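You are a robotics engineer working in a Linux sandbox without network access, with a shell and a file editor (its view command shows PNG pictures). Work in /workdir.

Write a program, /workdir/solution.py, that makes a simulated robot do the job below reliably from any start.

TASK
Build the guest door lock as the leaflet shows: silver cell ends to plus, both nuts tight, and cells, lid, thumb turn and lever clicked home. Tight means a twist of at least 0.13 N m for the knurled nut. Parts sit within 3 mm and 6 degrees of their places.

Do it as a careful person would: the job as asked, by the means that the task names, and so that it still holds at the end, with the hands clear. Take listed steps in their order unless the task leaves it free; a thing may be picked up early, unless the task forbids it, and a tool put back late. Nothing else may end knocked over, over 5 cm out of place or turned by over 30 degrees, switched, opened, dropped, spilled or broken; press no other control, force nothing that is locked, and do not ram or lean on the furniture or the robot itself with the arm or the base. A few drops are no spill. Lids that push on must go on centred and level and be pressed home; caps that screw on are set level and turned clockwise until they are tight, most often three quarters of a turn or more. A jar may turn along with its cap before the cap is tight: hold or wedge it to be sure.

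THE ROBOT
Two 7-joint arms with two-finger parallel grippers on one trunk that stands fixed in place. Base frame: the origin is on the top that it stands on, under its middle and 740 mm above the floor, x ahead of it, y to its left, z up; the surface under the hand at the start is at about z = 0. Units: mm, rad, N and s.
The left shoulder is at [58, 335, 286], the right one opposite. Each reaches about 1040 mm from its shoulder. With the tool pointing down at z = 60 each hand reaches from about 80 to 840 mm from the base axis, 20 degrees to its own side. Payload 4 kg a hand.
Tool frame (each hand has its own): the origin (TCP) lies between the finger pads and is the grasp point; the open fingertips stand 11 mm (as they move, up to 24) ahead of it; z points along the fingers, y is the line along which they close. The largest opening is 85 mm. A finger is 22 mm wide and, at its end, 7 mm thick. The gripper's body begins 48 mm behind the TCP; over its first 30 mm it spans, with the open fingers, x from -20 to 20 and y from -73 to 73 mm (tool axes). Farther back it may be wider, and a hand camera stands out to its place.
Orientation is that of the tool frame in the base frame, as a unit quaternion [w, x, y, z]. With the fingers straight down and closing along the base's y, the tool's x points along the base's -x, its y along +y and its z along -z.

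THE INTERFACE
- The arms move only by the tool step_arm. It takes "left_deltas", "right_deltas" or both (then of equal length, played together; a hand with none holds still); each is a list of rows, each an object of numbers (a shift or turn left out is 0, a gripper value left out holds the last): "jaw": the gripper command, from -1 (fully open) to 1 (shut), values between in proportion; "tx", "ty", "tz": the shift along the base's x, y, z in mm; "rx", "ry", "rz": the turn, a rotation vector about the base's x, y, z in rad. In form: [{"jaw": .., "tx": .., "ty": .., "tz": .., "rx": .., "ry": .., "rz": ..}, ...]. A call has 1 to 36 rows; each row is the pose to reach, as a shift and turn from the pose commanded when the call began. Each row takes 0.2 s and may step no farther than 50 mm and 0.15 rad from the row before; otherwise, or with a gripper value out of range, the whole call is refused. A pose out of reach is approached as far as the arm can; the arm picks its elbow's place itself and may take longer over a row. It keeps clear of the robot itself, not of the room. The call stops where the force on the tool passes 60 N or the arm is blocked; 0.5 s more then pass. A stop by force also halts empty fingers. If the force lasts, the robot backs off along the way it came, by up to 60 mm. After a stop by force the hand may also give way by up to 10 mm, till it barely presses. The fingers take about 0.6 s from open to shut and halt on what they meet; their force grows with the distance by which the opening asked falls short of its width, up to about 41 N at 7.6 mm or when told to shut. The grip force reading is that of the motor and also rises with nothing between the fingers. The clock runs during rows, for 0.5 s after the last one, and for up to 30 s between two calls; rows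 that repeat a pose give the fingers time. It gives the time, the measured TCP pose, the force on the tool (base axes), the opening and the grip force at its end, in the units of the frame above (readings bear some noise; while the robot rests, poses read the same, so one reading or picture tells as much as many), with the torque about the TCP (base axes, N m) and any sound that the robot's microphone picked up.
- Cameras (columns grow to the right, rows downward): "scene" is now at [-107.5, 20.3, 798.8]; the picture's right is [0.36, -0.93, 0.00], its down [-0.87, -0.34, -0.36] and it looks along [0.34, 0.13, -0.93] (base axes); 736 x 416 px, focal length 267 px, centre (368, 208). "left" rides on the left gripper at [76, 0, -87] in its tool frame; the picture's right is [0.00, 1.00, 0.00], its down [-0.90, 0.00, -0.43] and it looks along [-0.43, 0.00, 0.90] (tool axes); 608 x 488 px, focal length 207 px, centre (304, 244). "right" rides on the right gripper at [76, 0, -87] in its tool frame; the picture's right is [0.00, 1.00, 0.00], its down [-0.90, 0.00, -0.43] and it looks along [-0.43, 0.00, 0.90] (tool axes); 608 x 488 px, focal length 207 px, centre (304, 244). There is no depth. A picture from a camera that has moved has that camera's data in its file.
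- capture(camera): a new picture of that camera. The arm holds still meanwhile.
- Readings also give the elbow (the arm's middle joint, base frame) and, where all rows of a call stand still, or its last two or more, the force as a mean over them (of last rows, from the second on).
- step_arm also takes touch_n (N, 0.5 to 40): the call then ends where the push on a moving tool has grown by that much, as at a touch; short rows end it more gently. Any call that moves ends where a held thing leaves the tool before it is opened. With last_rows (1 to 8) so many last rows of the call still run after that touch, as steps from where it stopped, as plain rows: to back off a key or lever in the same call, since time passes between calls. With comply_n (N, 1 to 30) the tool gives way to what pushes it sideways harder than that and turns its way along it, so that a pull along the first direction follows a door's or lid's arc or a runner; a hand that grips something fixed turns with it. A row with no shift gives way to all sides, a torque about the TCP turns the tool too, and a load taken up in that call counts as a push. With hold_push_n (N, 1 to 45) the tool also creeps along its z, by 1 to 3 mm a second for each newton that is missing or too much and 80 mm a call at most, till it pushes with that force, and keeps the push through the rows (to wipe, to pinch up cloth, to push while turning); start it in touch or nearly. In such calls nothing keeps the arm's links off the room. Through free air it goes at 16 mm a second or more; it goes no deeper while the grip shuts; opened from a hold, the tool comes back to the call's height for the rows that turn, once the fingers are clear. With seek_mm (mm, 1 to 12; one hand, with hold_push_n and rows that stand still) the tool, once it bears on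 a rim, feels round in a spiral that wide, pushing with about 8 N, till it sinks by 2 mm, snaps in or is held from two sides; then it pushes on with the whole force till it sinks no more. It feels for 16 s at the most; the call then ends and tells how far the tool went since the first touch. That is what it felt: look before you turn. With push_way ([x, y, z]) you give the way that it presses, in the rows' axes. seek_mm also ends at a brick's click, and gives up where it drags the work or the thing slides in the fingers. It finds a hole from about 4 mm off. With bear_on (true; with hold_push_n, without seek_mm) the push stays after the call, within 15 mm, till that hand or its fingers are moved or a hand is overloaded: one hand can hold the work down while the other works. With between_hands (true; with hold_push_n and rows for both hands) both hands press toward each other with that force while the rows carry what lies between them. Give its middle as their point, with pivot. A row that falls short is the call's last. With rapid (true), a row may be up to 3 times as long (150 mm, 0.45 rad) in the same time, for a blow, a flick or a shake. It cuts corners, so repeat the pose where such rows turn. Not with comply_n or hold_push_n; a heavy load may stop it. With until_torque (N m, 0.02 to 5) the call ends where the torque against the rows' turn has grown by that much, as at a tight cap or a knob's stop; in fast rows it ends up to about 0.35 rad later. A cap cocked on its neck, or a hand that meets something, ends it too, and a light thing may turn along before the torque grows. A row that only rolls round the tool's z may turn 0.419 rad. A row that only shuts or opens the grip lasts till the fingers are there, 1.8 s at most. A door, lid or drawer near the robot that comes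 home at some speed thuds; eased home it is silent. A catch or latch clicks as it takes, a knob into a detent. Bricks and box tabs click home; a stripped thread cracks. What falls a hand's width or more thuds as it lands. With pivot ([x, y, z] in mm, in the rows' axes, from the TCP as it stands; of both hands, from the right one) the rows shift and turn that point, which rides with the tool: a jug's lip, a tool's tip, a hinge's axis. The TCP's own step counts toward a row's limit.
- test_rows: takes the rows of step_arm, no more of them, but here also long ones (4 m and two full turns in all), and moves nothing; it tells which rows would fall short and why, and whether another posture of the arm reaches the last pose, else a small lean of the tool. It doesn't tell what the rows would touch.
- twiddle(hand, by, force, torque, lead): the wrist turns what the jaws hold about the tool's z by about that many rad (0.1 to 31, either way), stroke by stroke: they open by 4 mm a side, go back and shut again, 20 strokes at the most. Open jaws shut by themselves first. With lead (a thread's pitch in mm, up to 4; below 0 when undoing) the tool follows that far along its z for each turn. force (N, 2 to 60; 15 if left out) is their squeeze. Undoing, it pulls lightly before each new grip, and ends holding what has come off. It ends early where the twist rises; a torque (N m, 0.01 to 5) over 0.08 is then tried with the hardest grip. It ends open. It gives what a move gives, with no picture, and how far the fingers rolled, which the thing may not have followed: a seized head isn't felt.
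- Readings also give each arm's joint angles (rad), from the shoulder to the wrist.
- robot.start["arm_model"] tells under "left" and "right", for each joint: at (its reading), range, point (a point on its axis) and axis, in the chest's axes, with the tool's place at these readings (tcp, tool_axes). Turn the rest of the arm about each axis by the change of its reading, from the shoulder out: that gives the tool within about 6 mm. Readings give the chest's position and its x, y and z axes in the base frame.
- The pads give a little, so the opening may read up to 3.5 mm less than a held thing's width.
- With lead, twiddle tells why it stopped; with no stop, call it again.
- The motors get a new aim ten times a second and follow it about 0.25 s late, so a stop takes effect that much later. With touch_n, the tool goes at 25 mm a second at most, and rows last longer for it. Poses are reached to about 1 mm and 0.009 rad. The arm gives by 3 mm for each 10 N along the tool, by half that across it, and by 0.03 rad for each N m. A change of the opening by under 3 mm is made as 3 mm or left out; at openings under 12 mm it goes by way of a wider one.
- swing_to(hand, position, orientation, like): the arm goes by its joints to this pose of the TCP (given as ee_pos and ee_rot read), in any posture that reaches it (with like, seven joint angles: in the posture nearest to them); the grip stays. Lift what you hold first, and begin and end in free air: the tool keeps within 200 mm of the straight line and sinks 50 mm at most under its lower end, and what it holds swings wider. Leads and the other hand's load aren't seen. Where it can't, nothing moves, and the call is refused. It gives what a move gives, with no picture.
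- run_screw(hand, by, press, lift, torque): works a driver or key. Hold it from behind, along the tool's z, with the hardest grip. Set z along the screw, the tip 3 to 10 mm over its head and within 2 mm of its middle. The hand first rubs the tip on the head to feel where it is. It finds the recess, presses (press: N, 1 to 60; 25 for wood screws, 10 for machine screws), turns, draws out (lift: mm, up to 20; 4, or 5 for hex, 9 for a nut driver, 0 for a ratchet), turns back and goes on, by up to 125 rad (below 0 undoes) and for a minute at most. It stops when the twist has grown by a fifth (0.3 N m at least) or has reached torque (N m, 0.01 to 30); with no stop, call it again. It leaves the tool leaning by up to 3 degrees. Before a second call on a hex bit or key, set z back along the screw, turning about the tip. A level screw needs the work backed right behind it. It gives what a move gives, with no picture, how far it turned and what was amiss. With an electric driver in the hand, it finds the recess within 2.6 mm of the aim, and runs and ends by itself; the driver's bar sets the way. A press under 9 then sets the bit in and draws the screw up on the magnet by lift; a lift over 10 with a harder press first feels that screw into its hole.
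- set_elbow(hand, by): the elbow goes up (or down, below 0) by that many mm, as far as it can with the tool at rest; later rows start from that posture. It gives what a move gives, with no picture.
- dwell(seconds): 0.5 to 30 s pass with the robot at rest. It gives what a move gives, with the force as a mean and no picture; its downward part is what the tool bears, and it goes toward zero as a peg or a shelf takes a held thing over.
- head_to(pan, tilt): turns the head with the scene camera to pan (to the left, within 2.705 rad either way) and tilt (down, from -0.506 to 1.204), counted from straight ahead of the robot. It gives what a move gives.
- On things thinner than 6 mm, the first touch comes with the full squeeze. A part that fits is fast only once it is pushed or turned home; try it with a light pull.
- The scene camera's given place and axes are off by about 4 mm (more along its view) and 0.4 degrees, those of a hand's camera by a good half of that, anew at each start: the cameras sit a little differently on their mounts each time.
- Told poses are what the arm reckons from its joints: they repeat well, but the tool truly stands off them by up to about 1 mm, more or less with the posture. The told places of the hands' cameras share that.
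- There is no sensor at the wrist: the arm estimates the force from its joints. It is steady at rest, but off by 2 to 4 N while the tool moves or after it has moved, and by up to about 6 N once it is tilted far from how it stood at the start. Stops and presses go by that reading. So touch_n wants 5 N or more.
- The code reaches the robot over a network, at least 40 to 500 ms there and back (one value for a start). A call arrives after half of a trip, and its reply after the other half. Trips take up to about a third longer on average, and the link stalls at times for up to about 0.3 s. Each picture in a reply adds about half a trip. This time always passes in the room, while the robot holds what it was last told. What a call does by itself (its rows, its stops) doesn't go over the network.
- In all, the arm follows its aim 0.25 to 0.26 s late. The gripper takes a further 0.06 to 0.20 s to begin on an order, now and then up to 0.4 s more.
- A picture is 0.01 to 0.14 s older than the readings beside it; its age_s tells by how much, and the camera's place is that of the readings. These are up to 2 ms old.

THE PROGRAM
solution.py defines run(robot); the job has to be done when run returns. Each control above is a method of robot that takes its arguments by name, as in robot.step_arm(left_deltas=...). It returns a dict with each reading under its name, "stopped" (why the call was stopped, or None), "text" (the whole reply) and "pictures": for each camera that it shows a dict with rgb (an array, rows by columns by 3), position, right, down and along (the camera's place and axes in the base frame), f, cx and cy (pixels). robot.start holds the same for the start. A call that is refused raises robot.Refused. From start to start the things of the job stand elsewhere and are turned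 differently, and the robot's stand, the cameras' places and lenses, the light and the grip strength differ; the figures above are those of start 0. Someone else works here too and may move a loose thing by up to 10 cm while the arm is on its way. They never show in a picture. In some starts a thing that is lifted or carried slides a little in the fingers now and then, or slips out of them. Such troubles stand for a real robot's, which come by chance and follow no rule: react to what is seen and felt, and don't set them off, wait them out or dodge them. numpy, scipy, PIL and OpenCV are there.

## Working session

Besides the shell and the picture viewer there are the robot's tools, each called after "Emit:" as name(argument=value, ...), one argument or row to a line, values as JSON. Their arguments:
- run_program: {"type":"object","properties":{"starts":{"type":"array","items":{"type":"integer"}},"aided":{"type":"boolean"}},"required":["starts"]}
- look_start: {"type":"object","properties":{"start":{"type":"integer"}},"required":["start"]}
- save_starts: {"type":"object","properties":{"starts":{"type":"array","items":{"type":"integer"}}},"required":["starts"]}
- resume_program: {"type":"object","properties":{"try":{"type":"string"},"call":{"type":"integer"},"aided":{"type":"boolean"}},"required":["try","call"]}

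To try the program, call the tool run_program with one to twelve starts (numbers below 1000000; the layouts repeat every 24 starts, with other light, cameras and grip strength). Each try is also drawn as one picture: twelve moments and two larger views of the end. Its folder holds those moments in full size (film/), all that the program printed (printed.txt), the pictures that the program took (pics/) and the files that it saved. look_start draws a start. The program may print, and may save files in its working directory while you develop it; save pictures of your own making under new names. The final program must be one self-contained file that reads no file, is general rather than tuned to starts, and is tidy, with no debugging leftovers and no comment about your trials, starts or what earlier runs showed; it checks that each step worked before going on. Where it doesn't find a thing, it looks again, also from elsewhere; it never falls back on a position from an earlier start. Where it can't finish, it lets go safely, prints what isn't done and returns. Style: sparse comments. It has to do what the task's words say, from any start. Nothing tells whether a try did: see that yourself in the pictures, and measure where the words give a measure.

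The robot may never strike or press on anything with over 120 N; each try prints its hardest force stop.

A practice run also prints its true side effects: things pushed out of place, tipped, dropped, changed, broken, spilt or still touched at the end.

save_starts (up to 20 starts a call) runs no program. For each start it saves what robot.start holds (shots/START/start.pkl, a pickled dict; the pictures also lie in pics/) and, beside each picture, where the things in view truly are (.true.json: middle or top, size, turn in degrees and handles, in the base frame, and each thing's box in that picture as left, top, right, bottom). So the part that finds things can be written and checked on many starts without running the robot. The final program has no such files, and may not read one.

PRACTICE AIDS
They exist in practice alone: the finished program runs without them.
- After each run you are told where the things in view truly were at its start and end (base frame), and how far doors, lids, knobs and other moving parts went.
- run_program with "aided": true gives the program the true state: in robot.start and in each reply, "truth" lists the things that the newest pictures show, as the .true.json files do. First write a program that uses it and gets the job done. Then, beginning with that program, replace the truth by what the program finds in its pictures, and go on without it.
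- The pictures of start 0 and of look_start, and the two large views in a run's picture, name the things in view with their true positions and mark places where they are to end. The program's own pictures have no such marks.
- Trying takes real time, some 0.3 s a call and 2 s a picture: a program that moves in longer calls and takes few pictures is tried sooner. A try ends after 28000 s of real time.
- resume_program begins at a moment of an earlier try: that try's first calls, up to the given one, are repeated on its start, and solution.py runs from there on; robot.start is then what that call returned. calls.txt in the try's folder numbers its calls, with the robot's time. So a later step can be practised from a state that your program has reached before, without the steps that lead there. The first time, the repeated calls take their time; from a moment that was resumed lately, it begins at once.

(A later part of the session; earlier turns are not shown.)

```bash
cd /workdir; cat src/g_arm.py src/h_plan.py
```

```text
# ---------------------------------------------------------------- arms

UPPER_ARM, FOREARM, WRIST_TO_TCP = 421.0, 314.5, 309.5
TRAVEL_Z = 210.0
NUT_PITCH = 0.8
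SWIVELS = sorted(np.linspace(-1.2, 1.2, 13), key=abs)
MAST = np.linspace((0, 0, 0), (-110, 0, 830), 22)


class Trouble(Exception):
    """A step did not work out."""


class NoWay(Trouble):
    """The robot refused a move."""


class Gone(Trouble):
    """A part is nowhere on the bench."""


class Lost(Trouble):
    """A part has to be looked for, near where it last was."""

    def __init__(self, part, why):
        super().__init__(why)
        self.part = part


def unstopped(stopped):
    if stopped:
        raise Trouble(stopped)


def between(a, b, part):
    step = np.r_[b[:3, 3] - a[:3, 3], rotvec(b @ inv(a))] * part
    pose = turn(*step[3:]) @ a
    pose[:3, 3] = a[:3, 3] + step[:3]
    return pose


def line(start, goals, step, angle=0.13):
    poses = []
    for goal in goals:
        length = max(norm(goal[:3, 3] - start[:3, 3]) / step, angle_between(goal, start) / angle)
        count = max(1, int(np.ceil(length)))
        poses += [between(start, goal, (k + 1) / count) for k in range(count)]
        start = goal
    return poses


def aloft(tool):
    return raised(tool, max(0.0, TRAVEL_Z - tool[2, 3]))


def lean(tool):
    return np.arccos(np.clip(-tool[2, 2], -1, 1))


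def along_links(points):
    return np.vstack([np.linspace(a, b, 10) for a, b in zip(points, points[1:])])


class Arm:
    def __init__(self, bench, side):
        self.bench, self.side = bench, side
        self.sign = 1 if side == 'left' else -1
        model = bench.robot.start['arm_model'][side]
        self.shoulder = np.array(bench.reading['chest position']) + [*model['point'][0][:2], model['point'][1][2]]
        self.limits = np.array(model['range'])
        self.signs = np.array([-self.sign, 1, self.sign, 1, self.sign, 1, self.sign])
        self.flange = np.eye(4)
        self.flange[:3, :3] = self.chain(self.joints)[1][:3, :3].T @ self.tool[:3, :3]
        self.camera = SimpleNamespace(pose=MOUNT)
        self.parked = False
        self.load = self.hold = None
        self.heard = ''

    def read(self, name):
        return np.array(self.bench.reading[f'{self.side}_{name}'], float)

    @property
    def tool(self):
        pose = shift(*self.read('ee_pos'))
        pose[:3, :3] = Rotation.from_quat(np.roll(self.read('ee_rot'), -1)).as_matrix()
        return pose

    @property
    def joints(self):
        return self.read('joint angles')

    @property
    def opening(self):
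        return float(self.read('opening'))

    @property
    def hand(self):
        return Thing('hand', self.tool, gripper(round(self.opening, 1)))

    @property
    def links(self):
        points = self.chain(self.joints)[0]
        return [Thing('link', shift(*a) @ tilted(b - a), Shape([post(0, 0, 56, (-50, norm(b - a) + 50), 'white', 0)]))
                for a, b in zip(points[:2], points[1:])]

    def chain(self, joints):
        """Shoulder, elbow, wrist and TCP at these joint angles, and the tool's pose."""
        q = joints * self.signs
        pose, points = shift(*self.shoulder), [self.shoulder]
        for k, length in enumerate((UPPER_ARM, FOREARM, WRIST_TO_TCP)):
            pose = pose @ turn(z=q[2 * k]) @ turn(y=q[2 * k + 1]) @ shift(z=length)
            points.append(pose[:3, 3])
        return np.array(points), pose @ turn(z=q[6]) @ self.flange

    def span(self, tool):
        return norm(tool[:3, 3] - WRIST_TO_TCP * tool[:3, 2] - self.shoulder)

    def reaches(self, tool):
        return 250 < self.span(tool) < 724

    def solve(self, tool, swivel):
        """Joint angles for a pose, with the elbow swung by that angle from its highest place."""
        wrist = tool[:3, 3] - WRIST_TO_TCP * tool[:3, 2] - self.shoulder
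        span, way = np.clip(norm(wrist), 200, 734), unit(wrist)
        along = (UPPER_ARM ** 2 - FOREARM ** 2 + span ** 2) / (2 * span)
        side = unit(np.cross(UP, way))
        out = np.cos(swivel) * np.cross(way, side) + np.sin(swivel) * side
        elbow = along * way + np.sqrt(UPPER_ARM ** 2 - along ** 2) * out
        frame, q = np.eye(4), []
        for k, link in enumerate((elbow, wrist - elbow, tool[:3, 2])):
            x, y, z = unit(link) @ frame[:3, :3]
            roll, bend = np.arctan2(y, x), np.arccos(np.clip(z, -1, 1))
            if k == 0 and abs(bend) < 0.02:
                roll = np.arctan2(way[1], way[0])
            if k != 1 and np.cos(roll - (np.arctan2(way[1], way[0]) if k == 0 else 0)) < -0.3:
                roll, bend = wrap(roll + pi), -bend
            frame = frame @ turn(z=roll) @ turn(y=bend)
            q += [roll, bend]
        return np.r_[q, yaw_of(inv(frame) @ tool @ inv(self.flange))] * self.signs

    def allows(self, joints):
        """Within the joints' ranges, clear of the mast, and the elbow no farther out than shoulder or wrist."""
        slack = np.minimum(joints - self.limits[:, 0], self.limits[:, 1] - joints)
        if (slack < [0.2, 0.1, 0.2, 0.02, 0.2, 0.08, 0.25]).any():
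            return False
        points = self.chain(joints)[0]
        shoulder, elbow, wrist, _ = self.sign * points[:, 1]
        return elbow < max(shoulder, wrist) + 2 and cdist(along_links(points)[:-3], MAST).min() > 100

    def posture(self, *tools):
        """Joint angles for the first pose, with a swivel that suits all of them, and how awkward that is."""
        spans = [self.span(tool) for tool in tools]
        slack = min(min(spans) - 250, 724 - max(spans))
        if slack > 0:
            for swivel in SWIVELS:
                if all(self.allows(self.solve(tool, swivel)) for tool in tools):
                    joints = self.solve(tools[0], swivel)
                    strain = np.maximum(np.abs(joints[[2, 3, 6]]) - [0.4, 2.3, 2.2], 0) @ [1, 10, 1]
                    return joints, max(0, 1 - slack / 40) + swivel ** 2 + strain
        return None, np.inf

    def joints_for(self, *tools):
        joints = self.posture(*tools)[0]
        if joints is None:
            raise NoWay('out of reach')
        return joints

    def call(self, name, **args):
        try:
            reply = self.bench.reading = getattr(self.bench.robot, name)(**args)
        except self.bench.robot.Refused as refusal:
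            raise NoWay(str(refusal)) from None
        self.heard += reply['text']
        self.parked = False
        if self.load:
            self.load.pose = self.tool @ self.hold
            if 'left the tool' in (reply['stopped'] or '') or self.opening < 1.5:
                part, self.load = self.load, None
                raise Lost(part, 'it slipped out')
        return reply['stopped']

    def rows(self, poses, opening=None, **options):
        """Runs through the poses, one to a row. Returns why it stopped, if it did."""
        start, stopped = self.tool, None
        while poses and not stopped:
            batch, poses, rows = poses[:36], poses[36:], []
            for pose in batch:
                step = np.r_[pose[:3, 3] - start[:3, 3], rotvec(pose @ inv(start))]
                rows.append(dict(zip(('tx', 'ty', 'tz', 'rx', 'ry', 'rz'), map(float, step))))
                if opening is not None:
                    rows[-1]['jaw'] = float(np.clip(1 - opening / 42.5, -1, 1))
            stopped = self.call('step_arm', **{self.side + '_deltas': rows}, **options)
            start = batch[-1]
        return stopped

    def move(self, *goals, step=40.0, rest=0, opening=None, **options):
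        return self.rows(line(self.tool, goals, step) + [goals[-1]] * rest, opening, **options)

    def set_jaws(self, opening):
        return self.rows([self.tool] * 3, opening)

    def reach(self, goal, step):
        """Moves to a pose and takes out what it falls short by."""
        for _ in range(3):
            unstopped(self.move(goal, step=step))
            if norm((self.tool - goal)[:3, 3] * [1, 1, 0.25]) < 0.4:
                break
        if norm((self.tool - goal)[:3, 3]) > 3:
            raise NoWay('the arm falls short')

    def lower(self, tool, force):
        """Goes straight down until it pushes with that force. Tells how far over the pose it ends."""
        self.move(raised(self.tool, min(0, tool[2, 3] - self.tool[2, 3]) - force - 4), step=3, touch_n=force)
        return self.tool[2, 3] - tool[2, 3]

    def seek(self):
        self.rows([self.tool] * 5, hold_push_n=10, seek_mm=4, push_way=[0, 0, -1])

    def screw(self, angle, torque):
        """Turns what lies between the jaws, a few strokes at a time. Tells why it ended, and how far it turned."""
        way, turned = float(np.sign(angle)), 0.0
        for _ in range(int(abs(angle) / 4)):
            stopped = self.call('twiddle', hand=self.side, by=5.2 * way, force=20, torque=torque, lead=NUT_PITCH * way) or ''
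            turned += abs(self.bench.reading.get('fingers rolled') or 0)
            trace('    joints', self.joints, self.read('elbow'), turned)  # dbg
            if turned > abs(angle) or any(words in stopped for words in ('torque asked for', 'nothing', 'off')):
                break
            self.call('set_elbow', hand=self.side, by=200)
            trace('    joints', self.joints, self.read('elbow'))  # dbg
        return stopped, turned

    @property
    def clicked(self):
        return 'snap' in self.heard or 'click' in self.heard

    def click(self, tool):
        """Presses down until something clicks home."""
        for force in (30, 38):
            height = self.lower(tool, force)
            trace('  click', force, round(height, 1), [l for l in self.heard.split('\n') if 'heard' in l])  # dbg
            if self.clicked:
                return height < 3
        return False

    def let_go(self, opening):
        self.load = None
        self.set_jaws(max(opening, self.opening))
        unstopped(self.move(raised(self.tool, 25), step=6))

    def swing(self, tool, joints, splits=2):
        quaternion = np.roll(Rotation.from_matrix(tool[:3, :3]).as_quat(), 1)
        try:
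            unstopped(self.call('swing_to', hand=self.side, position=tool[:3, 3].tolist(),
                                orientation=quaternion.tolist(), like=joints.tolist()))
        except NoWay:
            if not splits:
                raise
            halfway = (self.joints + joints) / 2
            self.swing(aloft(self.chain(halfway)[1]), halfway, 0)
            self.swing(tool, joints, splits - 1)

    def roll(self, angle):
        """Turns the last joint alone; in rows, the elbow would swing out."""
        self.swing(self.tool @ turn(z=angle * self.signs[6]), self.joints + angle * np.eye(7)[6], 0)

    def rise(self):
        if self.tool[2, 3] < TRAVEL_Z - 5:
            unstopped(self.move(aloft(self.tool)))

    def park(self):
        """Goes up high over its own base, where the other arm passes under it."""
        if not self.parked:
            self.rise()
            joints = np.array([-0.2 * self.sign, 0.08, 0, 0.85, 0, 1.55, 0]) * self.signs
            joints[6] = np.clip(self.joints[6], -1.6, 1.6)
            self.swing(self.chain(joints)[1], joints)
            self.parked = True

    def look(self):
        return View(self.bench.robot.capture(camera=self.side)['pictures'][self.side], self.bench, self)

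# ---------------------------------------------------------------- grips

# A way to hold a part: the tool's pose in the part's frame.
Grip = namedtuple('Grip', 'tool width cost')
# A grip at one place, for one arm. The part's pose there is the like-looking one that the grip is meant for.
Way = namedtuple('Way', 'cost arm grip part tool opening joints')


def pinch(x, y, z, width, depth, cost=0.0, frame=np.eye(4)):
    """Grips that close along the frame's y on a point, with the fingertips about depth past it."""
    return [Grip(shift(x, y, z) @ frame @ turn(y=pitch) @ DOWN @ turn(z=flip)
                 @ shift(slide, 0, depth - less - tip_reach(width)), width, cost + 0.6 * less + 0.04 * slide ** 2)
            for pitch in radians(range(-180, 180, 15)) for flip in (0, pi)
            for less in np.linspace(0, min(depth - 1.5, 5), 3) for slide in (0, -4, 4, -7, 7)]


def by_corners(z, width):
    """Grips with the corners of the fingertips, for a pin that lies flat."""
    return [Grip(shift(1.3 - width / 2, 0, z) @ turn(y=pi / 4) @ DOWN @ shift(x=-11) @ turn(z=flip)
                 @ shift(z=-tip_reach(width)), width, 1) for flip in (0, pi)]


ACROSS, FLATWISE = turn(z=pi / 2), turn(x=pi / 2)
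GRIPS = {
    'cassette': pinch(0, 0, 9, 40, 3.8),
    'board': pinch(0, 0, 8.5, 17.8, 4, frame=ACROSS) + pinch(0, 0, 9.5, 19.6, 3, 0.7)
    + pinch(0, 0, 0.7, 44, 6, 6, ACROSS) + pinch(0, 0, 0.7, 42, 6, 6),
    'spindle': pinch(0, 0, 60, 8, 10) + by_corners(58, 8) + pinch(0, 0, 35, 8, 2.4, 4),
    'tailpiece': pinch(0, 0, 47, 6, 9) + by_corners(46, 6) + pinch(0, 0, 28, 6, 1.6, 4),
    'holder': [g for x in (0, -18, 18, -35, 35) for g in pinch(2.5 + x, 0, 8.5, 44, 3.5, abs(x) / 15)]
    + [g for x in (-30, 35) for g in pinch(x, 0, 5.7, 11.4, 2, 2, FLATWISE)],
    'cell': [g for x in (0, -10, 10) for g in pinch(x, 0, 7, 14, 3, abs(x) / 10)]
    + pinch(0, 0, 7, 50, 4.5, 2, ACROSS) + [g for s in SIGNS for g in pinch(0, 0, 7, 51.5, 4.5, 5, turn(z=s * 1.3))],
    'cover': [g for x in (0, -25, 25, -50, 50, -68, 68, -82, 82) for g in pinch(x, 0, 15, 56, 9, (x / 25) ** 2)]
    + [g for x in (-45, 45) for g in pinch(x, 0, 13, 26, 2, 2, FLATWISE)],
    'nut': pinch(0, 0, 7, 17.6, 4.5) + pinch(0, 0, 6.6, 13.6, 4.5, 2, FLATWISE),
    'lid': [g for x in (0, -20, 20, -40, 40) for g in pinch(x, 0, 15, 56, 9, abs(x) / 15)]
    + [g for x in (-40, 40) for g in pinch(x, 0, 13, 26, 2, 2, FLATWISE)],
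    'thumb turn': pinch(0, 0, 14, 12.2, 6) + pinch(0, 0, 14, 34, 6, 2, ACROSS),
    'lever': [g for y in (28, 42, 80) for g in pinch(0, y, 38.7, 18.4, 7, (y - 28) / 12, ACROSS)]
    + [g for y in (45, 75, 90) for g in pinch(0, y, 38.5, 12.5, 7, y / 60, FLATWISE)]
    + pinch(0, 0, 13, 25.6, 8, 3),
}


def attitude(grip):
    return tuple(grip.tool[:3, :3].round(1).flat)


def tilt_cost(tool):
    return 7 * lean(tool) ** 2


class Station:
    """A pose at which a part is to be taken or left. With wind_back, the wrist should have room to screw it down."""

    def __init__(self, bench, part, pose, spares, most_lean=0.9, either_way=True, wind_back=False):
        self.bench, self.part, self.spares = bench, part, spares
        self.poses = pose @ np.array(alike(part.kind) if either_way else [np.eye(4)])
        self.most_lean, self.wind_back = most_lean, wind_back
        self.found, self.crowded = {}, {}

    def upright(self, grip):
        """The part's poses for which the tool points well down and closes about level."""
        tools = self.poses @ grip.tool
        good = (-tools[:, 2, 2] > np.cos(self.most_lean)) & (np.abs(tools[:, 2, 1]) < 0.25)
        good &= tools[:, 2] @ [0, 0, tip_reach(grip.width), 1] - 11 * np.abs(tools[:, 2, 0]) > 1
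        return [(k, self.poses[k], tools[k]) for k in np.flatnonzero(good)]

    def least(self, grip):
        return min((tilt_cost(tool) for *_, tool in self.upright(grip)), default=np.inf)

    def ways(self, arm, grip):
        key = arm.side, id(grip)
        if key not in self.found:
            self.found[key] = []
            for k, pose, tool in self.upright(grip):
                joints, cost = arm.posture(aloft(tool), tool)
                if joints is None or self.bench.shunned(arm, tool):
                    continue
                if (k, id(grip)) not in self.crowded:
                    self.crowded[k, id(grip)] = self.room(tool, grip)
                crowding, opening = self.crowded[k, id(grip)]
                if crowding < np.inf:
                    cost += crowding + tilt_cost(tool) + self.wind_back * max(0, arm.sign * joints[6] + 1)
                    self.found[key].append(Way(cost, arm, grip, pose, tool, opening, joints))
        return self.found[key]

    def room(self, tool, grip):
        """The opening for which the fingers have most room, after its cost."""
        crowding = lambda opening: self.bench.crowding(tool, opening, self.part)
        shut, openings = crowding(grip.width), [min(85.0, grip.width + spare) for spare in self.spares]
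        if shut == np.inf or self.part.shape.distance(apply(grip.tool, gripper(openings[-1]).skin)).min() < 0:
            return np.inf, None
        return min((max(shut, crowding(opening)) + n, opening) for n, opening in enumerate(openings))


def best_ways(arms, grips, *stations, count=1, limit=np.inf):
    """The cheapest ways through all the stations with one grip, as (cost, ways)."""
    found = []
    bounds = [(grip.cost + sum(s.least(grip) for s in stations), grip) for grip in grips]
    for bound, grip in sorted(bounds, key=lambda pair: pair[0]):
        if bound >= (found[count - 1][0] if len(found) >= count else limit):
            break
        for arm in arms:
            if all(station.ways(arm, grip) for station in stations):
                for ways in itertools.product(*[station.ways(arm, grip) for station in stations]):
                    rolls = np.abs(np.diff([arm.joints[6]] + [way.joints[6] for way in ways]))
                    cost = grip.cost + 0.7 * arm.parked + sum(way.cost for way in ways) + 0.15 * rolls.sum()
                    if cost < limit:
                        found.append((cost, ways))
        found = sorted(found, key=lambda pair: pair[0])[:count]
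    return found


def plan_handover(arms, grips, source, target):
    """Ways to take a part with one arm and leave it with the other, and its pose in the air between."""
    best = np.inf, None
    for giver, taker in (arms, arms[::-1]):
        takes, leaves = best_ways([giver], grips, source, count=30), best_ways([taker], grips, target, count=10)
        pairs = [(a + b, first, second) for a, (first,) in takes for b, (second,) in leaves]
        for cost, first, second in sorted(pairs, key=lambda pair: pair[0]):
            if cost >= best[0]:
                break
            hands = [Thing('hand', w.grip.tool, gripper(min(85.0, w.grip.width + 24))) for w in (first, second)]
            if hands[0].gap(hands[1].skin, 30) < 28:
                continue
            down = unit((first.grip.tool + second.grip.tool)[:3, 2] - 0.01 * first.grip.tool[:3, 0])
            level = turn(*Rotation.align_vectors([-UP], [down])[0].as_rotvec())
            for yaw in np.linspace(-pi, pi, 24, False):
                air = flat(400, 0, 250, yaw) @ level @ shift(*-(first.grip.tool + second.grip.tool)[:3, 3] / 2)
                postures = [w.arm.posture(air @ w.grip.tool) for w in (first, second)]
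                total = cost + sum(p[1] for p in postures)
                if total < np.inf:
                    links = [along_links(w.arm.chain(p[0])[0])[:-4] for w, p in zip((first, second), postures)]
                    total += 2 + 2 * giver.sign * (air @ first.grip.tool)[1, 2]
                    if total < best[0] and cdist(*links).min() > 150:
                        best = total, (first, air, second)
    return best


def releases(part, grip):
    """Poses over the origin in which to let go of a part, as (cost, that pose, the one that it falls into)."""
    hand = apply(grip.tool, gripper(min(85.0, round(grip.width) + 8.0)).skin)
    poses = np.array([[turn(y=pitch + off) @ DOWN @ inv(grip.tool) for off in (0, -0.27, 0.27)]
                      for pitch in radians(range(-75, 76, 15))])
    for held, ups in zip(poses[:, 0], tipped(part.kind, poses[..., 2, :3])):
        if (ups @ ups[0]).min() > 0.8:
            points = apply(held, part.shape.skin)
            drop = max(0.5, 2.5 + points[:, 2].min() - apply(held, hand)[:, 2].min())
            held = shift(*-points.mean(0)[:2], drop - points[:, 2].min()) @ held
            rest = settled(part.kind, held, ups[0])
            yield 0.3 * drop + 3 * angle_between(held, rest) + 10 * lean(rest @ DOWN), held, rest


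def lay_downs(bench, part, takes, limit=np.inf):
    """Ways to leave a part on a free spot after one of these (cost, arm, grip), as (cost, way, how it then lies)."""
    groups, found, spots = {}, [], bench.free_spots(part)
    for before, arm, grip in takes:
        for cost, held, rest in releases(part, grip):
            entry = before + cost + tilt_cost(held @ grip.tool), before + cost, arm, grip, held, rest
            groups.setdefault((arm, round(rest[2, 2])), []).append(entry)
    entries = [entry for group in groups.values() for entry in sorted(group, key=lambda entry: entry[0])[:4]]
    for bound, cost, arm, grip, held, rest in sorted(entries, key=lambda entry: entry[0]):
        for (x, y), yaw in itertools.product(spots, np.arange(8) * pi / 4) if bound < limit else []:
            place = flat(x, y, 0, yaw)
            if arm.reaches(place @ held @ grip.tool) and bench.has_room(part, place @ rest):
                for way in Station(bench, part, place @ held, (8,), 1.35, either_way=False).ways(arm, grip):
                    found.append((cost + way.cost, way, place @ rest))
                    limit = min(limit, cost + way.cost + 6)
    return sorted(found, key=lambda entry: entry[0])


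def plan_detour(bench, grips, source, target, limit):
    """Ways to lay a part down elsewhere, or another way up, so that it is easier to fit from there."""
    part, arms, takes = source.part, bench.arms, {}
    for _, group in itertools.groupby(sorted(grips, key=attitude), attitude):
        group = list(group)
        for arm in arms:
            takes.update({(arm, id(way.grip)): (cost, way) for cost, (way,) in best_ways([arm], group, source, limit=limit)})
    best = limit, None
    for cost, way, rest in lay_downs(bench, part, [(cost, way.arm, way.grip) for cost, way in takes.values()], limit)[:40]:
        if cost < best[0] and (norm((rest - part.pose)[:2, 3]) > 40 or angle_between(rest, part.pose) > 0.3):
            onward = best_ways(arms, grips, Station(bench, part, rest, (14,)), target, limit=min(12, best[0] - cost))
            # Short of a straight way on, a place that both arms reach is best.
            farthest = max(norm(rest[:2, 3] - arm.shoulder[:2]) for arm in arms)
            cost += onward[0][0] if onward else 8 + farthest / 100 + 4 * (abs(rest[2, 2] - part.pose[2, 2]) < 0.2)
            best = min(best, (cost, (takes[way.arm, id(way.grip)][1], rest, way)), key=lambda pair: pair[0])
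    return best


def plan_drag(bench, part):
    """Ways for the shut fingertips on top of a part that is hemmed in, before and after they draw it into the open."""
    points, around = part.skin, bench.things(part) + [bench.body]
    gaps = lambda step: np.array([min(t.gap(points + f * step, 30) for t in around) for f in np.linspace(0, 1, 9)])
    steps = [apply(turn(z=yaw_of(part.pose) + yaw), 45 * X) for yaw in np.arange(0, 2 * pi, pi / (1 if part.kind == 'cell' else 8))]
    merits = [(gaps(step), step) for step in steps if not bench.clutter[cells_of(points + step)].any()]
    merits = [(room.mean() + room[-1], step) for room, step in merits if room.min() > min(room[0], 1.5) - 0.5]
    tops, found = points[points[:, 2] > points[:, 2].max() - 2.5], []
    for merit, step in sorted(merits, key=lambda pair: -pair[0])[:3]:
        for spot, yaw, arm in itertools.product(tops[::len(tops) // 15 + 1], np.arange(12) * pi / 6, bench.arms):
            first = flat(*spot[:2] + step[:2] / 9, points[:, 2].max() + tip_reach(0), yaw) @ DOWN
            tools = first, shift(*step) @ first
            joints, cost = arm.posture(aloft(first), *tools)
            if joints is not None and not bench.shunned(arm, first):
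                cost += sum(bench.crowding(tool, 0, part) for tool in tools) + norm(spot - part.middle) / 15 - merit / 10
                grip = Grip(inv(part.pose) @ first, 0, 0)
                found.append((cost, [Way(cost, arm, grip, tool @ inv(grip.tool), tool, 0, joints) for tool in tools]))
    return min((pair for pair in found if pair[0] < np.inf), key=lambda pair: pair[0], default=(np.inf, None))
```

```bash
cd /workdir; ls runs/029_start271 runs/029_start271/film | head -40; cat dev/det.py | head -80; cat dev/resume.py
```

```text
runs/029_start271:
calls.txt
film
film.png
log.pkl
pics
printed.txt
solution.py
trace.txt

runs/029_start271/film:
00_0s.png
01_43s.png
02_81s.png
03_145s.png
04_217s.png
05_320s.png
06_450s.png
07_627s.png
08_885s.png
09_1051s.png
10_1240s.png
11_1379s.png
from lib import *
import io,contextlib,os
DOORS={0:(295,50),1:(295,-50),2:(295,-350),3:(295,-50),4:(245,0),5:(245,-200),6:(295,-250),7:(245,-100),8:(245,-300),9:(295,-150),10:(295,-350),11:(295,-250)}
exec(open('/workdir/dev/aid.py').read().split('def _find_door')[0])
def load(run):
    f=open(f'/workdir/runs/{run}/log.pkl','rb'); D=pickle.load(f)
    if 'log' in D: return D
    D=dict(start=D,log=[])
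    with contextlib.suppress(EOFError):
        while 1: D['log'].append(pickle.load(f))
    return D
def views_of(b,L):
    V=[]
    for l in L:
        a=[a for a in b.arms if a.side==l['h']]; b.reading=l['last']
        v=View(l['pic'],b,a[0] if a else None); v.truth=l['truth']; v.tag=l['tag']; V.append(v)
    return V
def surveyed(run):
    D=load(run); b=Job(SimpleNamespace(start=D['start'])); s=int(run.split('start')[1])%24
    L=D['log'][:1]+[l for l in D['log'][:18] if l['h']!='scene'][:16]; V=views_of(b,L); b.scene=V[0]; V=V[1:]
    c=f'/workdir/runs/{run}/cal.pkl'
    if os.path.exists(c):
        d,cams,hands=pickle.load(open(c,'rb')); b.door=Thing('door',d)
        for a,p in zip(b.arms,cams): a.camera.pose=p
        for v,p in zip(V,hands): v.hand.pose=p
    else:
        b.door=Thing('door',deg(*DOORS[s],-90)); b.calibrate(V)
        pickle.dump((b.door.pose,[a.camera.pose for a in b.arms],[v.hand.pose for v in V]),open(c,'wb'))
    seen=[]
    for l in L[::-1]:
        for t in l['truth'] or []:
            if not any(u['name']==t['name'] and (t['name'] not in('lock cell','knurled nut') or norm(np.subtract(u['centre'],t['centre']))<10) for u in seen): seen.append(t)
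    b.truth=seen
    return b,V
def true_things(run,b,V):
    c=f'/workdir/runs/{run}/true.pkl'
    if os.path.exists(c): return sum([[Thing('rest',p)] if k=='cell rest' else [Thing('rest',p@turn(z=pi/2)),Thing('prop',p@turn(z=pi/2)@STANDS['prop'][1])] if k=='lever rest' else [Thing(k,p)] for k,p in pickle.load(open(c,'rb'))],[])
    T=[th for th in (from_truth(t,V) for t in b.truth if t['name']!='leaflet') if th]
    for t in T:
        if t.kind=='lever rest': t.pose=t.pose@turn(z=0)
        vs=sorted(V,key=lambda v:norm(v.pose[:3,3]-t.middle))[:5]
        k=.15 if t.kind=='lever' else .002
        fit([t],vs,T+[b.door],[play(t,shift(*t.middle),(1,1,.3 if k<.1 else 3),(k,k,.02))])
    pickle.dump([(t.kind,t.pose) for t in T],open(c,'wb')); return T
PAL=np.array([[200,230,255],[160,40,20],[230,140,60],[230,220,0],[0,200,0],[0,60,255],[255,0,0],[120,120,120],[-40,-40,-40],[-80,-80,-80],[100,100,100]],float)
def lookim(C): return cv2.resize(np.uint8((C.looks@PAL).clip(0,255).reshape(*C.size[::-1],3)),tuple(C.view.size),interpolation=0)
def crop(view,im,X,r,out=240):
    uv,z=view.project(X); k=out/(2*r*view.f/z)
    return cv2.warpAffine(im,np.array([[k,0,out/2-k*uv[0]],[0,k,out/2-k*uv[1]]]),(out,out),flags=cv2.INTER_LINEAR)
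def peek(s,kinds,n=3,found=False):
    run=f'016_start{s}' if s<48 else f'017_start{s}'; b,V=surveyed(run); T=true_things(run,b,V); C=b.canvases(V); R=[]
    F=[Thing(k,p) for k,p in pickle.load(open(f'/tmp/found_{s}.pkl','rb'))]
    for kind in kinds:
        kind,i=(kind,0) if isinstance(kind,str) else kind
        t=[u for u in T if u.kind==kind][i]; row=[]; r=t.shape.radius*1.3+20
        for c in best_of(t,C)[:n]: row+=[overlay(c.view,[u for u in F if u.kind==kind] if found else [],F,t.middle,r,240),crop(c.view,lookim(c),t.middle,r)]
        R.append(row)
    return R
def run_of(s): return s if '_' in str(s) else f'016_start{s}' if int(s)<48 else f'017_start{s}'
ALLS=[*range(24,36),48,49,50,51,52,53,54,56,57,58,59]

_D={}
def state(run,k):
    """job as it was at capture #k, the view, and all views"""
    if run not in _D: _D[run]=load(run)
    D=_D[run]; l=D['log'][k]; j=l['job']; b=Job(SimpleNamespace(start=D['start'])); b.door=Thing('door',j['door'])
    b.fitted,b.loose,b.missing=([Thing(*t) for t in j[n]] for n in('fitted','loose','missing')); b.clutter=j['clutter'].astype(float); b.fixtures=j['fixtures']
    for a,(c,ld,h,p) in zip(b.arms,j['arms']): a.camera.pose,a.load,a.hold,a.parked=c,None if ld is None else b.loose[ld],h,p
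    b.get=lambda *ks:views_of(b,[D['log'][i] for i in ks])
    return b,b.get(k)[0]
def truths(v,kind): return [(t['centre'],t['yaw'],t['tilt'],t['foot_top_z']) for t in v.truth or [] if NAMES.get(t['name'])==kind]

def restored(robot, run, k):
    import pickle
    f=open(f'/workdir/runs/{run}/log.pkl','rb'); start=pickle.load(f)
    for _ in range(k+1): l=pickle.load(f)
    j=l['job']; now=robot.start; robot.start=start; b=Job(robot); b.reading=now if 'left_ee_pos' in now else l['last']
    b.door=Thing('door',j['door'])
    b.fitted,b.loose,b.missing=([Thing(*t) for t in j[n]] for n in('fitted','loose','missing')); b.clutter=j['clutter'].astype(float); b.fixtures=j['fixtures']
    for a,(c,ld,h,p) in zip(b.arms,j['arms']): a.camera.pose,a.load,a.hold,a.parked=c,None if ld is None else b.loose[ld],h,p
    globals()['JOB']=b
    return b
def go_on(job, lost=None):
    try:
        job.recover(lost)
        for step in STEPS[len(job.fitted):]:
            globals()['TAG']=step.kind
            job.do(step)
        print('The lock is built.')
    except Trouble as trouble: print(f'Stopped: {trouble}')
    finally: job.stand_clear()
```

```bash
cd /workdir; cat src/d_view.py src/e_find.py
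```

```text
# ---------------------------------------------------------------- pictures

MOUNT = shift(75.8, 0, -86.8) @ turn(y=-np.arcsin(0.43)) @ turn(z=pi / 2)


class View:
    def __init__(self, picture, bench, arm=None):
        self.bench, self.arm = bench, arm
        self.f, self.centre = picture['f'], np.array([picture['cx'], picture['cy']]) - 0.5
        self.rgb = cv2.GaussianBlur(picture['rgb'][..., :3].astype(np.float32), (0, 0), 0.6)
        self.size = np.array(self.rgb.shape[1::-1])
        self.told = np.eye(4)
        self.told[:3] = np.array([picture[k] for k in ('right', 'down', 'along', 'position')]).T
        hands = {a: a.hand for a in bench.arms}
        self.hand = hands.get(arm)
        self.robot = [bench.body, *hands.values(), *[link for a in bench.arms for link in a.links]]

    @property
    def pose(self):
        return self.hand.pose @ self.arm.camera.pose if self.arm else self.told

    def project(self, points):
        local = apply(inv(self.pose), points)
        depth = np.maximum(local[..., 2:], 1e-3)
        return self.centre + self.f * local[..., :2] / depth, depth[..., 0]

    def rays(self, pixels):
        rays = np.c_[(pixels - self.centre) / self.f, np.ones(len(pixels))] @ self.pose[:3, :3].T
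        return rays / norm(rays, axis=1)[:, None]

    def inside(self, pixels, border=3):
        return ((pixels > border) & (pixels < self.size - 1 - border)).all(-1)

    def cast(self, pixels, things):
        """What the things should show at these pixels: range, stuff and a number for the face."""
        eye, rays = self.pose[:3, 3], self.rays(pixels)
        best = np.where(rays[:, 2] < 0, eye[2] / np.maximum(-rays[:, 2], 1e-6), 1e6)
        stuff, label = np.zeros(len(rays), int), np.full(len(rays), -1)
        for n, thing in enumerate(things):
            met, far, shown, face = thing.cast(eye, rays, best)
            best[met], stuff[met], label[met] = far, shown, n * 1000 + shown * 4 + face
        return best, stuff, label

    def across(self, points, ways):
        """Pixels of edge points, the edges' normals in the picture, and pixels per mm along the edge."""
        pixels = self.project(points)[0]
        along = (self.project(points + 0.1 * ways)[0] - pixels) * 10
        length = norm(along, axis=1) + 1e-9
        return pixels, np.c_[-along[:, 1], along[:, 0]] / length[:, None], length


def sample(image, pixels):
    pixels = pixels.astype(np.float32)
    return cv2.remap(image, pixels[..., 0], pixels[..., 1], cv2.INTER_LINEAR, borderMode=cv2.BORDER_REPLICATE)


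class Outline:
    """The edges of a thing that a view should show."""

    def __init__(self, thing, view, others):
        self.thing, self.view = thing, view
        eye = view.pose[:3, 3]
        points, ways, solid, edge = thing.shape.edges(apply(inv(thing.pose), eye))
        world = apply(thing.pose, points)
        pixels, normal, length = view.across(world, ways @ thing.pose[:3, :3].T)
        keep = np.flatnonzero(view.inside(pixels) & (length > 0.15))
        pixels, normal = pixels[keep], normal[keep]
        things = [thing] + [t for t in others + view.robot if t is not thing]
        probes = pixels + np.array([0, -0.3, 0.3, -2, 2])[:, None, None] * normal
        far, stuff, label = (a.reshape(5, -1) for a in view.cast(probes.reshape(-1, 2), things))
        reach = norm(world[keep] - eye, axis=1)
        seen = (far[0] > reach - 0.5) & ((label[1] != label[2]) | (np.abs(far[1] - far[2]) > 3))
        seen &= ((label[3:] // 1000 <= 0) | (far[3:] > reach - 3)).all(0)
        lone = (label[1] == label[3]) & (label[2] == label[4])
        weight = np.array([s.trust for s in thing.shape.solids], float)[solid[keep]]
        weight *= np.where(lone, 1, 0.15) * np.where(stuff[1] == stuff[2], 0.4, 1)
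        weight *= np.where(world[keep, 2] < 0.7, 0.3, 1) * np.minimum(1, length[keep] * thing.shape.spacing / 1.5)
        keep = keep[seen]
        self.points, self.ways, self.solid, self.edge = points[keep], ways[keep], solid[keep], edge[keep]
        self.weight, self.sides = weight[seen], stuff[1:3, seen]

    def profile(self, reach):
        """The points, the edge strength every half pixel to either side of them, and their pixels per mm."""
        view, pose = self.view, self.thing.pose
        world = apply(pose, self.points)
        pixels, normal, _ = view.across(world, self.ways @ pose[:3, :3].T)
        steps = np.arange(-reach - 1, reach + 1.01, 0.5)
        colours = sample(view.rgb, pixels[:, None] + steps[:, None] * normal[:, None])
        slope = colours[:, 2:] - colours[:, :-2]
        for lag in SIGNS:
            slope = slope + 0.5 * np.roll(slope, lag, 0) * (np.roll(self.edge, lag) == self.edge)[:, None, None]
        camera = view.pose
        depth = (world - camera[:3, 3]) @ camera[:3, 2]
        gain = np.c_[normal * view.f, -((pixels - view.centre) * normal).sum(1)] / depth[:, None]
        return world, norm(slope, axis=2) / 2.25, gain @ camera[:3, :3].T

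    def measure(self, reach):
        """The points, how far off the best edge within reach is and how clear, and their pixels per mm."""
        world, strength, gain = self.profile(reach)
        left, mid, right = strength[:, :-2], strength[:, 1:-1], strength[:, 2:]
        steps = np.arange(-reach, reach + 0.01, 0.5)
        merit = (mid >= left) * (mid > right) * mid / (mid + 25) / (1 + (steps / reach) ** 2 * 2)
        rows, best = np.arange(len(mid)), merit.argmax(1)
        left, mid, right = left[rows, best], mid[rows, best], right[rows, best]
        offset = steps[best] + 0.25 * np.clip((right - left) / (2 * mid - left - right + 1e-6), -1, 1)
        return world, offset, (merit[rows, best] > 0) * mid ** 2 / (mid ** 2 + 100), gain


def jacobian(frame, points, gain):
    """Pixel offsets per twist of the points in that frame."""
    axes = frame[:3, :3]
    return np.c_[gain @ axes, np.cross(points - frame[:3, 3], gain) @ axes]


def robust(offset, reach):
    return 1 / (1 + (offset / (0.5 * reach - 0.25)) ** 2) ** 2


# A freedom in a fit: the mover's pose may twist in the frame, by about sigma along and about each axis.
Play = namedtuple('Play', 'mover frame sigma')


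def play(mover, frame, along, about):
    return Play(mover, frame, np.r_[np.broadcast_to(along, 3), np.broadcast_to(about, 3)] + 1e-6)


def fit(things, views, others, plays, reaches=(4, 3, 2, 1.5, 1.5)):
    """Moves things, hands and cameras until the things' edges lie on those in the pictures."""
    firsts = [p.mover.pose for p in plays]
    sigma = np.concatenate([p.sigma for p in plays])
    state = np.zeros(len(sigma))
    for count, reach in enumerate(reaches):
        if count % 2 == 0:
            outlines = [Outline(t, v, things + others) for v in views for t in things
                        if t.kind != 'hand' or t is v.hand]
        matrix, vector = np.diag(sigma ** -2), -state / sigma ** 2
        for outline in outlines:
            if len(outline.points) < 3:
                continue
            view = outline.view
            world, offset, clear, gain = outline.measure(reach)
            slopes = np.zeros((len(world), len(sigma)))
            for k, (mover, frame, _) in enumerate(plays):
                sign = (mover is outline.thing) - (mover is view.hand)
                if view.arm and mover is view.arm.camera:
                    sign, frame = -1, view.hand.pose @ frame
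                if sign:
                    slopes[:, 6 * k:6 * k + 6] = sign * jacobian(frame, world, gain)
            weight = outline.weight * clear * robust(offset, reach) / 0.5 ** 2
            matrix += slopes.T @ (slopes * weight[:, None])
            vector += slopes.T @ (weight * offset)
        state += np.linalg.solve(matrix, vector)
        for (mover, frame, _), first, step in zip(plays, firsts, state.reshape(-1, 6)):
            mover.pose = frame @ twist(step) @ inv(frame) @ first
    return state.reshape(-1, 6)


def sweep(thing, views, others, frame, spans, count=13):
    """Tries the thing on a grid of twists in the frame. Leaves it where its edges fit best, and returns the good poses."""
    axes = [np.linspace(*from_to(span), count) if span else [0.0] for span in spans]
    grid = np.array(list(itertools.product(*axes)))
    score = np.zeros(len(grid))
    for view in views:
        outline = Outline(thing, view, others)
        if len(outline.points) < 3:
            continue
        world, strength, gain = outline.profile(24)
        merit = uniform_filter1d(strength ** 2 / (strength ** 2 + 150), 3, axis=1)
        rows = np.arange(0, len(world), len(world) // 400 + 1)
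        at = np.rint(2 * grid @ jacobian(frame, world, gain)[rows].T).astype(int) + merit.shape[1] // 2
        score += merit[rows, np.clip(at, 0, merit.shape[1] - 1)] @ outline.weight[rows]
    score *= 1 - 0.03 * ((grid / (np.abs(grid).max(0) + 1e-9)) ** 2).sum(1)
    peaks = np.flatnonzero(score == maximum_filter(score.reshape([len(axis) for axis in axes]), 3).ravel())
    poses = [frame @ twist(grid[k]) @ inv(frame) @ thing.pose for k in sorted(peaks, key=lambda k: -score[k])[:6]]
    thing.pose = poses[0]
    return poses


def edge_support(thing, views, others):
    """The share of the thing's edges that the views show where they should be."""
    found = expected = 0.0
    for view in views:
        outline = Outline(thing, view, others)
        if len(outline.points) >= 3:
            _, offset, clear, _ = outline.measure(2)
            found += outline.weight @ (clear * robust(offset, 3))
            expected += outline.weight.sum()
    return found / (expected + 3)


def refit(thing, views, others, frame, along, about, spans, pitches=(0,)):
    """Fits a thing near its pose; or farther off, if the views clearly favour that. Returns the support."""
    def fitted(pose, about):
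        thing.pose = pose
        fit([thing], views, others, [play(thing, frame, along, about)])
        return edge_support(thing, views, others), thing.pose

    first, found = thing.pose, []
    near = fitted(first, about)
    for pitch in pitches if near[0] < 0.6 else []:
        thing.pose = frame @ turn(y=pitch) @ inv(frame) @ first
        poses = sweep(thing, views, others, frame, spans, 11)[:max(1, 6 // len(pitches))]
        found += [fitted(pose, np.maximum(about, 0.03 * Y)) for pose in poses]
    far = max(found, key=lambda pair: pair[0], default=near)
    thing.dbg = [round(float(f[0]), 2) for f in (near, far)]  # dbg
    support, thing.pose = far if far[0] > 1.25 * near[0] + 0.08 else near
    return support

# ---------------------------------------------------------------- colours

# A small network that tells the stuffs apart, in light and in shade. A row is one unit: eleven
# weights for the cues and a bias, in hundredths, then its votes for the stuffs, in tenths.
NET = np.array('''
    4   19 -142   10   72 -406    1  -52  -28   11 -364   43   42   90  -25  -76  -65   69  -31   99    1  -65   -3
  -31  471 -798  110  132 -999   13   43   63   73  358    5 -101    5   40  -28   -5   -3   16   50   40  -32    8
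   45  125  -75   37   56   17  -56  -19   98   35  -52   -8  -99   86   96   12  -42  -28   33   -7  -50    7    9
 -105  -21 -304   42   77 -999  -27   84  106 -130 -238    3   21    2  -89  -34  -13  -16   68  -85  -32  112   46
  -18   42  -50   37  -26  104   10    2  118  -18 -173    6    7  -49  -58   53  -27   38    4   99    3  -16  -58
   55 -118  237  -45  -85  396    7  -23  -22  527 -999  -11   19   35  -18  -25   32   14   18   42 -120  -14   14
   49   -7  187   50    2  -41   -1  -55   -3   26  123   44   85  -99  -14   53   40  -11  -17  -85  -38  -21   75
  -48 -158 -469  -15 -152 -580    8   -7   27  -15 -460  -30  -30  -36   64   -2   -1   39    7   33  -99  -55   84
   48  324 -571   55  182 -224   47   -6  -86  103   83  -40   99    0   -4   50    5   12   -1  -62  -83   26   -6
   -6 -169   -4   29 -101 -125  -28   35   34   26  858   31   71   -5   18  -25   16   41  -25    3   17  -99  -16
   16  -16   57   -3   66  277   -3  -12   25  176 -328   19   86   -7   -8   64   -4  -88  -63  -99   69   -5   54
  -49 -191 -282  -57 -115 -506    7  -71   21  180  168   25  -18  -53    9   23  -48   23   11  -16   99   39  -78
   -9  -62   82  -36  -31 -116  -89 -114  -34  -15  116   51   21    4  -53   13  -13  -45  -57   24   13    6   99
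   14  -61   -7   74  215  357  -11   34  -35  133  329  -42  -35  -31  -21  -28   -5   -1   -1   75   99   -3  -83
  -45   -5  511   41 -149  443   -9   -8   71 -170  312   62   21    7  -99   25   68   29  -46   58  -40    8  -43
   29   19  201   33    5  139  -12   65  -56   67   63    9  -99  -50  -51   92   38  -79  -34   22   45   26   85
    0    0    0    0    0    0    0    0    0    0    0  100   22  -19   43  -21  -15   -5  -18   20   15   -1  -21
'''.split(), np.float32).reshape(-1, 12 + len(STUFFS))


def tint(rgb, table):
    """Brightness, redness and greenness against the table."""
    red, green, blue = np.moveaxis(np.log((rgb / table + 0.12) / 1.12), -1, 0)
    return np.stack([(red + green + blue) / 3, red - blue, green - (red + blue) / 2], -1)


def table_colour(colours):
    """The commonest pale colour."""
    colours = colours[::len(colours) // 1500 + 1] + 1
    tints = tint(colours, np.median(colours, 0)) / [0.15, 0.03, 0.02]
    near = cdist(tints, tints) < 1
    return np.median(colours[near[(near.sum(1) * colours[:, 2] ** 2).argmax()]], 0)


def likeness(tints):
    """How much each pixel looks like each stuff, from 0 to 1. The room around the bench counts as white."""
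    near, wide = (cv2.GaussianBlur(tints, (0, 0), sigma) for sigma in (1.5, 5))
    rough = cv2.morphologyEx(tints[..., 0], cv2.MORPH_GRADIENT, np.ones((3, 3)))
    cues = np.dstack([tints, near, rough, cv2.GaussianBlur(rough, (0, 0), 2), (tints - wide)[..., 0], wide[..., 1:]])
    votes = np.maximum(cues.reshape(-1, 11) @ NET[:, :11].T + NET[:, 11], 0) @ NET[:, 12:] / 1000
    odds = np.exp(votes - votes.max(1, keepdims=True))
    return 2 - 2 / (1 + odds / odds.sum(1, keepdims=True))


class Canvas:
    """What each second pixel of a view looks like, and what the known things would show there."""

    def __init__(self, view, things):
        self.view, self.eye, self.size = view, view.pose[:3, 3], view.size // 2
        pixels = np.indices(self.size[::-1]).reshape(2, -1).T[:, ::-1] * 2 + 0.5
        self.rays = view.rays(pixels).astype(np.float32)
        far, stuff, label = view.cast(pixels, view.robot + things)
        self.far, self.stuff = np.float32(far), np.uint8(stuff)
        colours = cv2.resize(view.rgb, tuple(self.size), interpolation=cv2.INTER_AREA)
        off = np.abs(self.eye + self.rays * self.far[:, None] - view.bench.middle)
        bare = (self.stuff == 0) & (self.far < 3 * self.eye[2]) & (off[:, :2] < WORK_AREA).all(1)
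        table = table_colour(colours.reshape(-1, 3)[bare | (bare.sum() < 100)])
        self.looks = np.float16(likeness(tint(colours, table)))
        self.on_robot = (label >= 0) & (label < 1000 * len(view.robot))
        self.paint()

    def paint(self, *things):
        for thing in things:
            met, far, stuff, _ = thing.cast(self.eye, self.rays, self.far)
            self.far[met], self.stuff[met] = far, stuff
        edges = cv2.morphologyEx(self.stuff.reshape(self.size[::-1]), cv2.MORPH_GRADIENT, np.ones((5, 5)))
        # Where two stuffs meet, their colours blend into a thin line that looks like steel.
        steel = np.float32(self.looks[:, STUFFS.index('steel')]).reshape(edges.shape)
        blends = (edges > 0) * cv2.morphologyEx(steel, cv2.MORPH_TOPHAT, np.ones((4, 4)))
        self.explained = np.max([self.looks[np.arange(len(self.stuff)), self.stuff], self.on_robot, blends.ravel()], 0)

    def spill(self, at, shape):
        """How far these pixels show unexplained stuff of that shape, or the room."""
        alike = self.looks[at[:, None], [*{*shape.stuff[shape.bulky], STUFFS.index('white')}]].sum(1)
        return (1 - self.explained[at]) * np.minimum(1, alike + 0.2)

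    def gains(self, thing):
        """The pixels that would show the thing, and how much better that would explain each."""
        met, far, stuff, _ = thing.cast(self.eye, self.rays, self.far)
        gains = self.looks[met, stuff] - self.explained[met]
        if thing.kind == 'nut':  # Its flanks mirror what it lies on.
            gains = gains[(self.eye[2] + far * self.rays[met, 2] > thing.middle[2] + 4) | (gains > 0)]
        return met, gains

    def lacks(self, thing):
        """Whether there is plainly bare table where a known thing should be."""
        met = thing.cast(self.eye, self.rays, self.far + 0.1)[0]
        return len(met) > 40 and norm(thing.middle - self.eye) < 350 and self.looks[met, 0].mean() > 0.85

    def around(self, at):
        mask = np.zeros(self.size[::-1], np.uint8)
        mask.flat[at] = 1
        return np.flatnonzero(cv2.dilate(mask, np.ones((9, 9))) > cv2.dilate(mask, np.ones((5, 5))))

    def locate(self, points):
        """The points in view, their pixels, and weights by how near they are."""
        pixels, depth = self.view.project(points)
        seen = np.flatnonzero(self.view.inside(pixels) & (depth > 10))
        at = (pixels[seen] / 2).astype(int) @ [1, self.size[0]]
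        reach = norm(points[seen] - self.eye, axis=1)
        free = reach < self.far[at] + 4
        return seen[free], at[free], (300 / reach[free]) ** 2


def colour_match(thing, canvases):
    gains = np.concatenate([canvas.gains(thing)[1] for canvas in canvases])
    return gains.sum() / (len(gains) + 10)


def strangeness(thing, canvases):
    """How far the thing seems to be a piece of something larger."""
    rings = np.concatenate([c.spill(c.around(c.gains(thing)[0]), thing.shape) for c in canvases])
    return rings.sum() / (len(rings) + 1)


def face(thing, view, z, length, width):
    """The brightness of the middle of a thing's face at height z, every half millimetre."""
    x, y = np.meshgrid(np.arange(-length, length, 0.5), np.arange(width, -width, -0.5))
    return sample(view.rgb, view.project(apply(thing.pose, np.dstack([x, y, np.full(x.shape, z)])))[0]).mean(2)


def lettering(lid, views):
    """How well the words on the lid read along its x."""
    words = cv2.putText(np.zeros((90, 330), np.float32), '4 x AA', (10, 75), cv2.FONT_HERSHEY_SIMPLEX, 2.5, 1, 11)
    words = cv2.copyMakeBorder(words[np.ix_(words.any(1), np.arange(*np.flatnonzero(words.any(0))[[0, -1]]))], 8, 8, 8, 8, 0)
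    words = cv2.GaussianBlur(cv2.resize(words, LETTERS, interpolation=cv2.INTER_AREA), (0, 0), 1)
    patches = [face(lid, view, PRINTED['lid'], 22, 10) for view in views]
    return sum(max(0, cv2.matchTemplate(patch, words, cv2.TM_CCOEFF_NORMED).max()) ** 4 for patch in patches)


def has_print(thing, views):
    """Whether pale print stands out where the thing's upper side bears it."""
    patches = [np.log(face(thing, view, PRINTED[thing.kind], 24, 10) + 10) for view in views]
    peaks = [cv2.morphologyEx(patch, cv2.MORPH_TOPHAT, np.ones((13, 13))) for patch in patches]
    return np.median(np.percentile(peaks, 95, (1, 2))) > 0.14


def wrong_end(nut, views):
    """Whether the views show the nut's hole on its dome, or none in its underside."""
    votes = 0.0
    for view, (z, way) in itertools.product(views, ((0, -1), (nut.shape.high[2], 1))):
        facing = way * unit(apply(inv(nut.pose), view.pose[:3, 3]) - z * Z)[2]
        if facing > 0.3:
            dips = cv2.morphologyEx(np.log(face(nut, view, z, 8, 8) + 10), cv2.MORPH_BLACKHAT, np.ones((17, 17)))
            votes += facing * way * min(dips[13:19, 13:19].max() - 0.22, 0.3)
    return votes > 0


def streaks(nut, views):
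    """How plainly streaks of light run along a nut that lies on its side."""
    frame = Thing('nut', flat(*nut.middle, np.arctan2(*nut.pose[1::-1, 2])))
    patches = np.log([face(frame, view, 7, 6.5, 6.5)[::4, ::4] + 10 for view in views])
    across, along = (np.abs(np.diff(patches, 2, axis)).mean() for axis in (1, 2))
    return np.clip(2 * (across - along) - 0.05, -0.2, 0.2)


def red_tab(holder, canvases):
    """Above 0 if there is red where the holder's tab should show, below 0 if there is none."""
    red, seen = STUFFS.index('red'), []
    for canvas in canvases:
        met, _, stuff, _ = holder.cast(canvas.eye, canvas.rays, canvas.far)
        seen += list(canvas.looks[met[stuff == red], red] - 0.25)
    return sum(seen) / (len(seen) + 5)


def stencils(thing, cell):
    """Seen from above: where the thing shows each of its main stuffs, and a ring around it."""
    half = int(thing.shape.radius / cell) + 5
    x, y = (np.indices((2 * half + 1,) * 2) - half) * cell
    rays = np.c_[x.ravel() / 1e5, y.ravel() / 1e5, -np.ones(x.size)]
    met, _, stuff, _ = thing.cast(1e5 * UP, rays / norm(rays, axis=1)[:, None], np.full(x.size, np.inf))
    shown = np.full(x.shape, -1)
    shown.flat[met] = stuff
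    counts = np.bincount(stuff)
    masks = {s: np.float32(shown == s) / len(met) for s in np.argsort(-counts)[:2] if counts[s] > len(met) / 10}
    ring = np.float32(maximum_filter(shown >= 0, 9) & ~maximum_filter(shown >= 0, 5))
    return masks, 0.7 * ring / ring.sum()


def likely_poses(kind, up, canvases, ground, count):
    """Scores and poses, lying on a grid of ground points, at which a thing best explains the colours."""
    thing, cell = Thing(kind, lying(kind, up)), ground[1, 0, 0] - ground[0, 0, 0]
    masks, ring = stencils(thing, cell)
    points = ground.reshape(-1, 3) + UP * thing.middle[2]
    gains, weights = np.zeros((len(masks) + 1, len(points))), np.full(len(points), 0.1)
    for canvas in canvases:
        seen, at, weight = canvas.locate(points)
        gains[:-1, seen] += weight * (canvas.looks[at[:, None], list(masks)].T - canvas.explained[at])
        gains[-1, seen] += weight * canvas.spill(at, thing.shape)
        weights[seen] += weight
    layers = list(zip(np.float32(gains / weights).reshape(-1, *ground.shape[:2]), [*masks.values(), -ring]))
    yaws = np.arange(0, 2 * pi / (FOLDS.get(kind, 1) if up[2] else 1) - 0.01, min(0.26, 12 / thing.shape.radius))
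    scores = []
    for yaw in yaws:
        spin = cv2.getRotationMatrix2D((len(ring) // 2,) * 2, np.degrees(yaw), 1)
        scores.append(sum(cv2.filter2D(image, -1, cv2.warpAffine(mask, spin, ring.shape), borderType=cv2.BORDER_CONSTANT)
                          for image, mask in layers))
    best, found = np.max(scores, 0), []
    for _ in range(count):
        at = np.unravel_index(best.argmax(), best.shape)
        found.append((best[at], flat(*ground[at], yaws[np.argmax([s[at] for s in scores])]) @ thing.pose))
        best[norm(ground[..., :2] - ground[at][:2], axis=2) < max(15, thing.shape.radius * 0.6)] = -1
    return found
```

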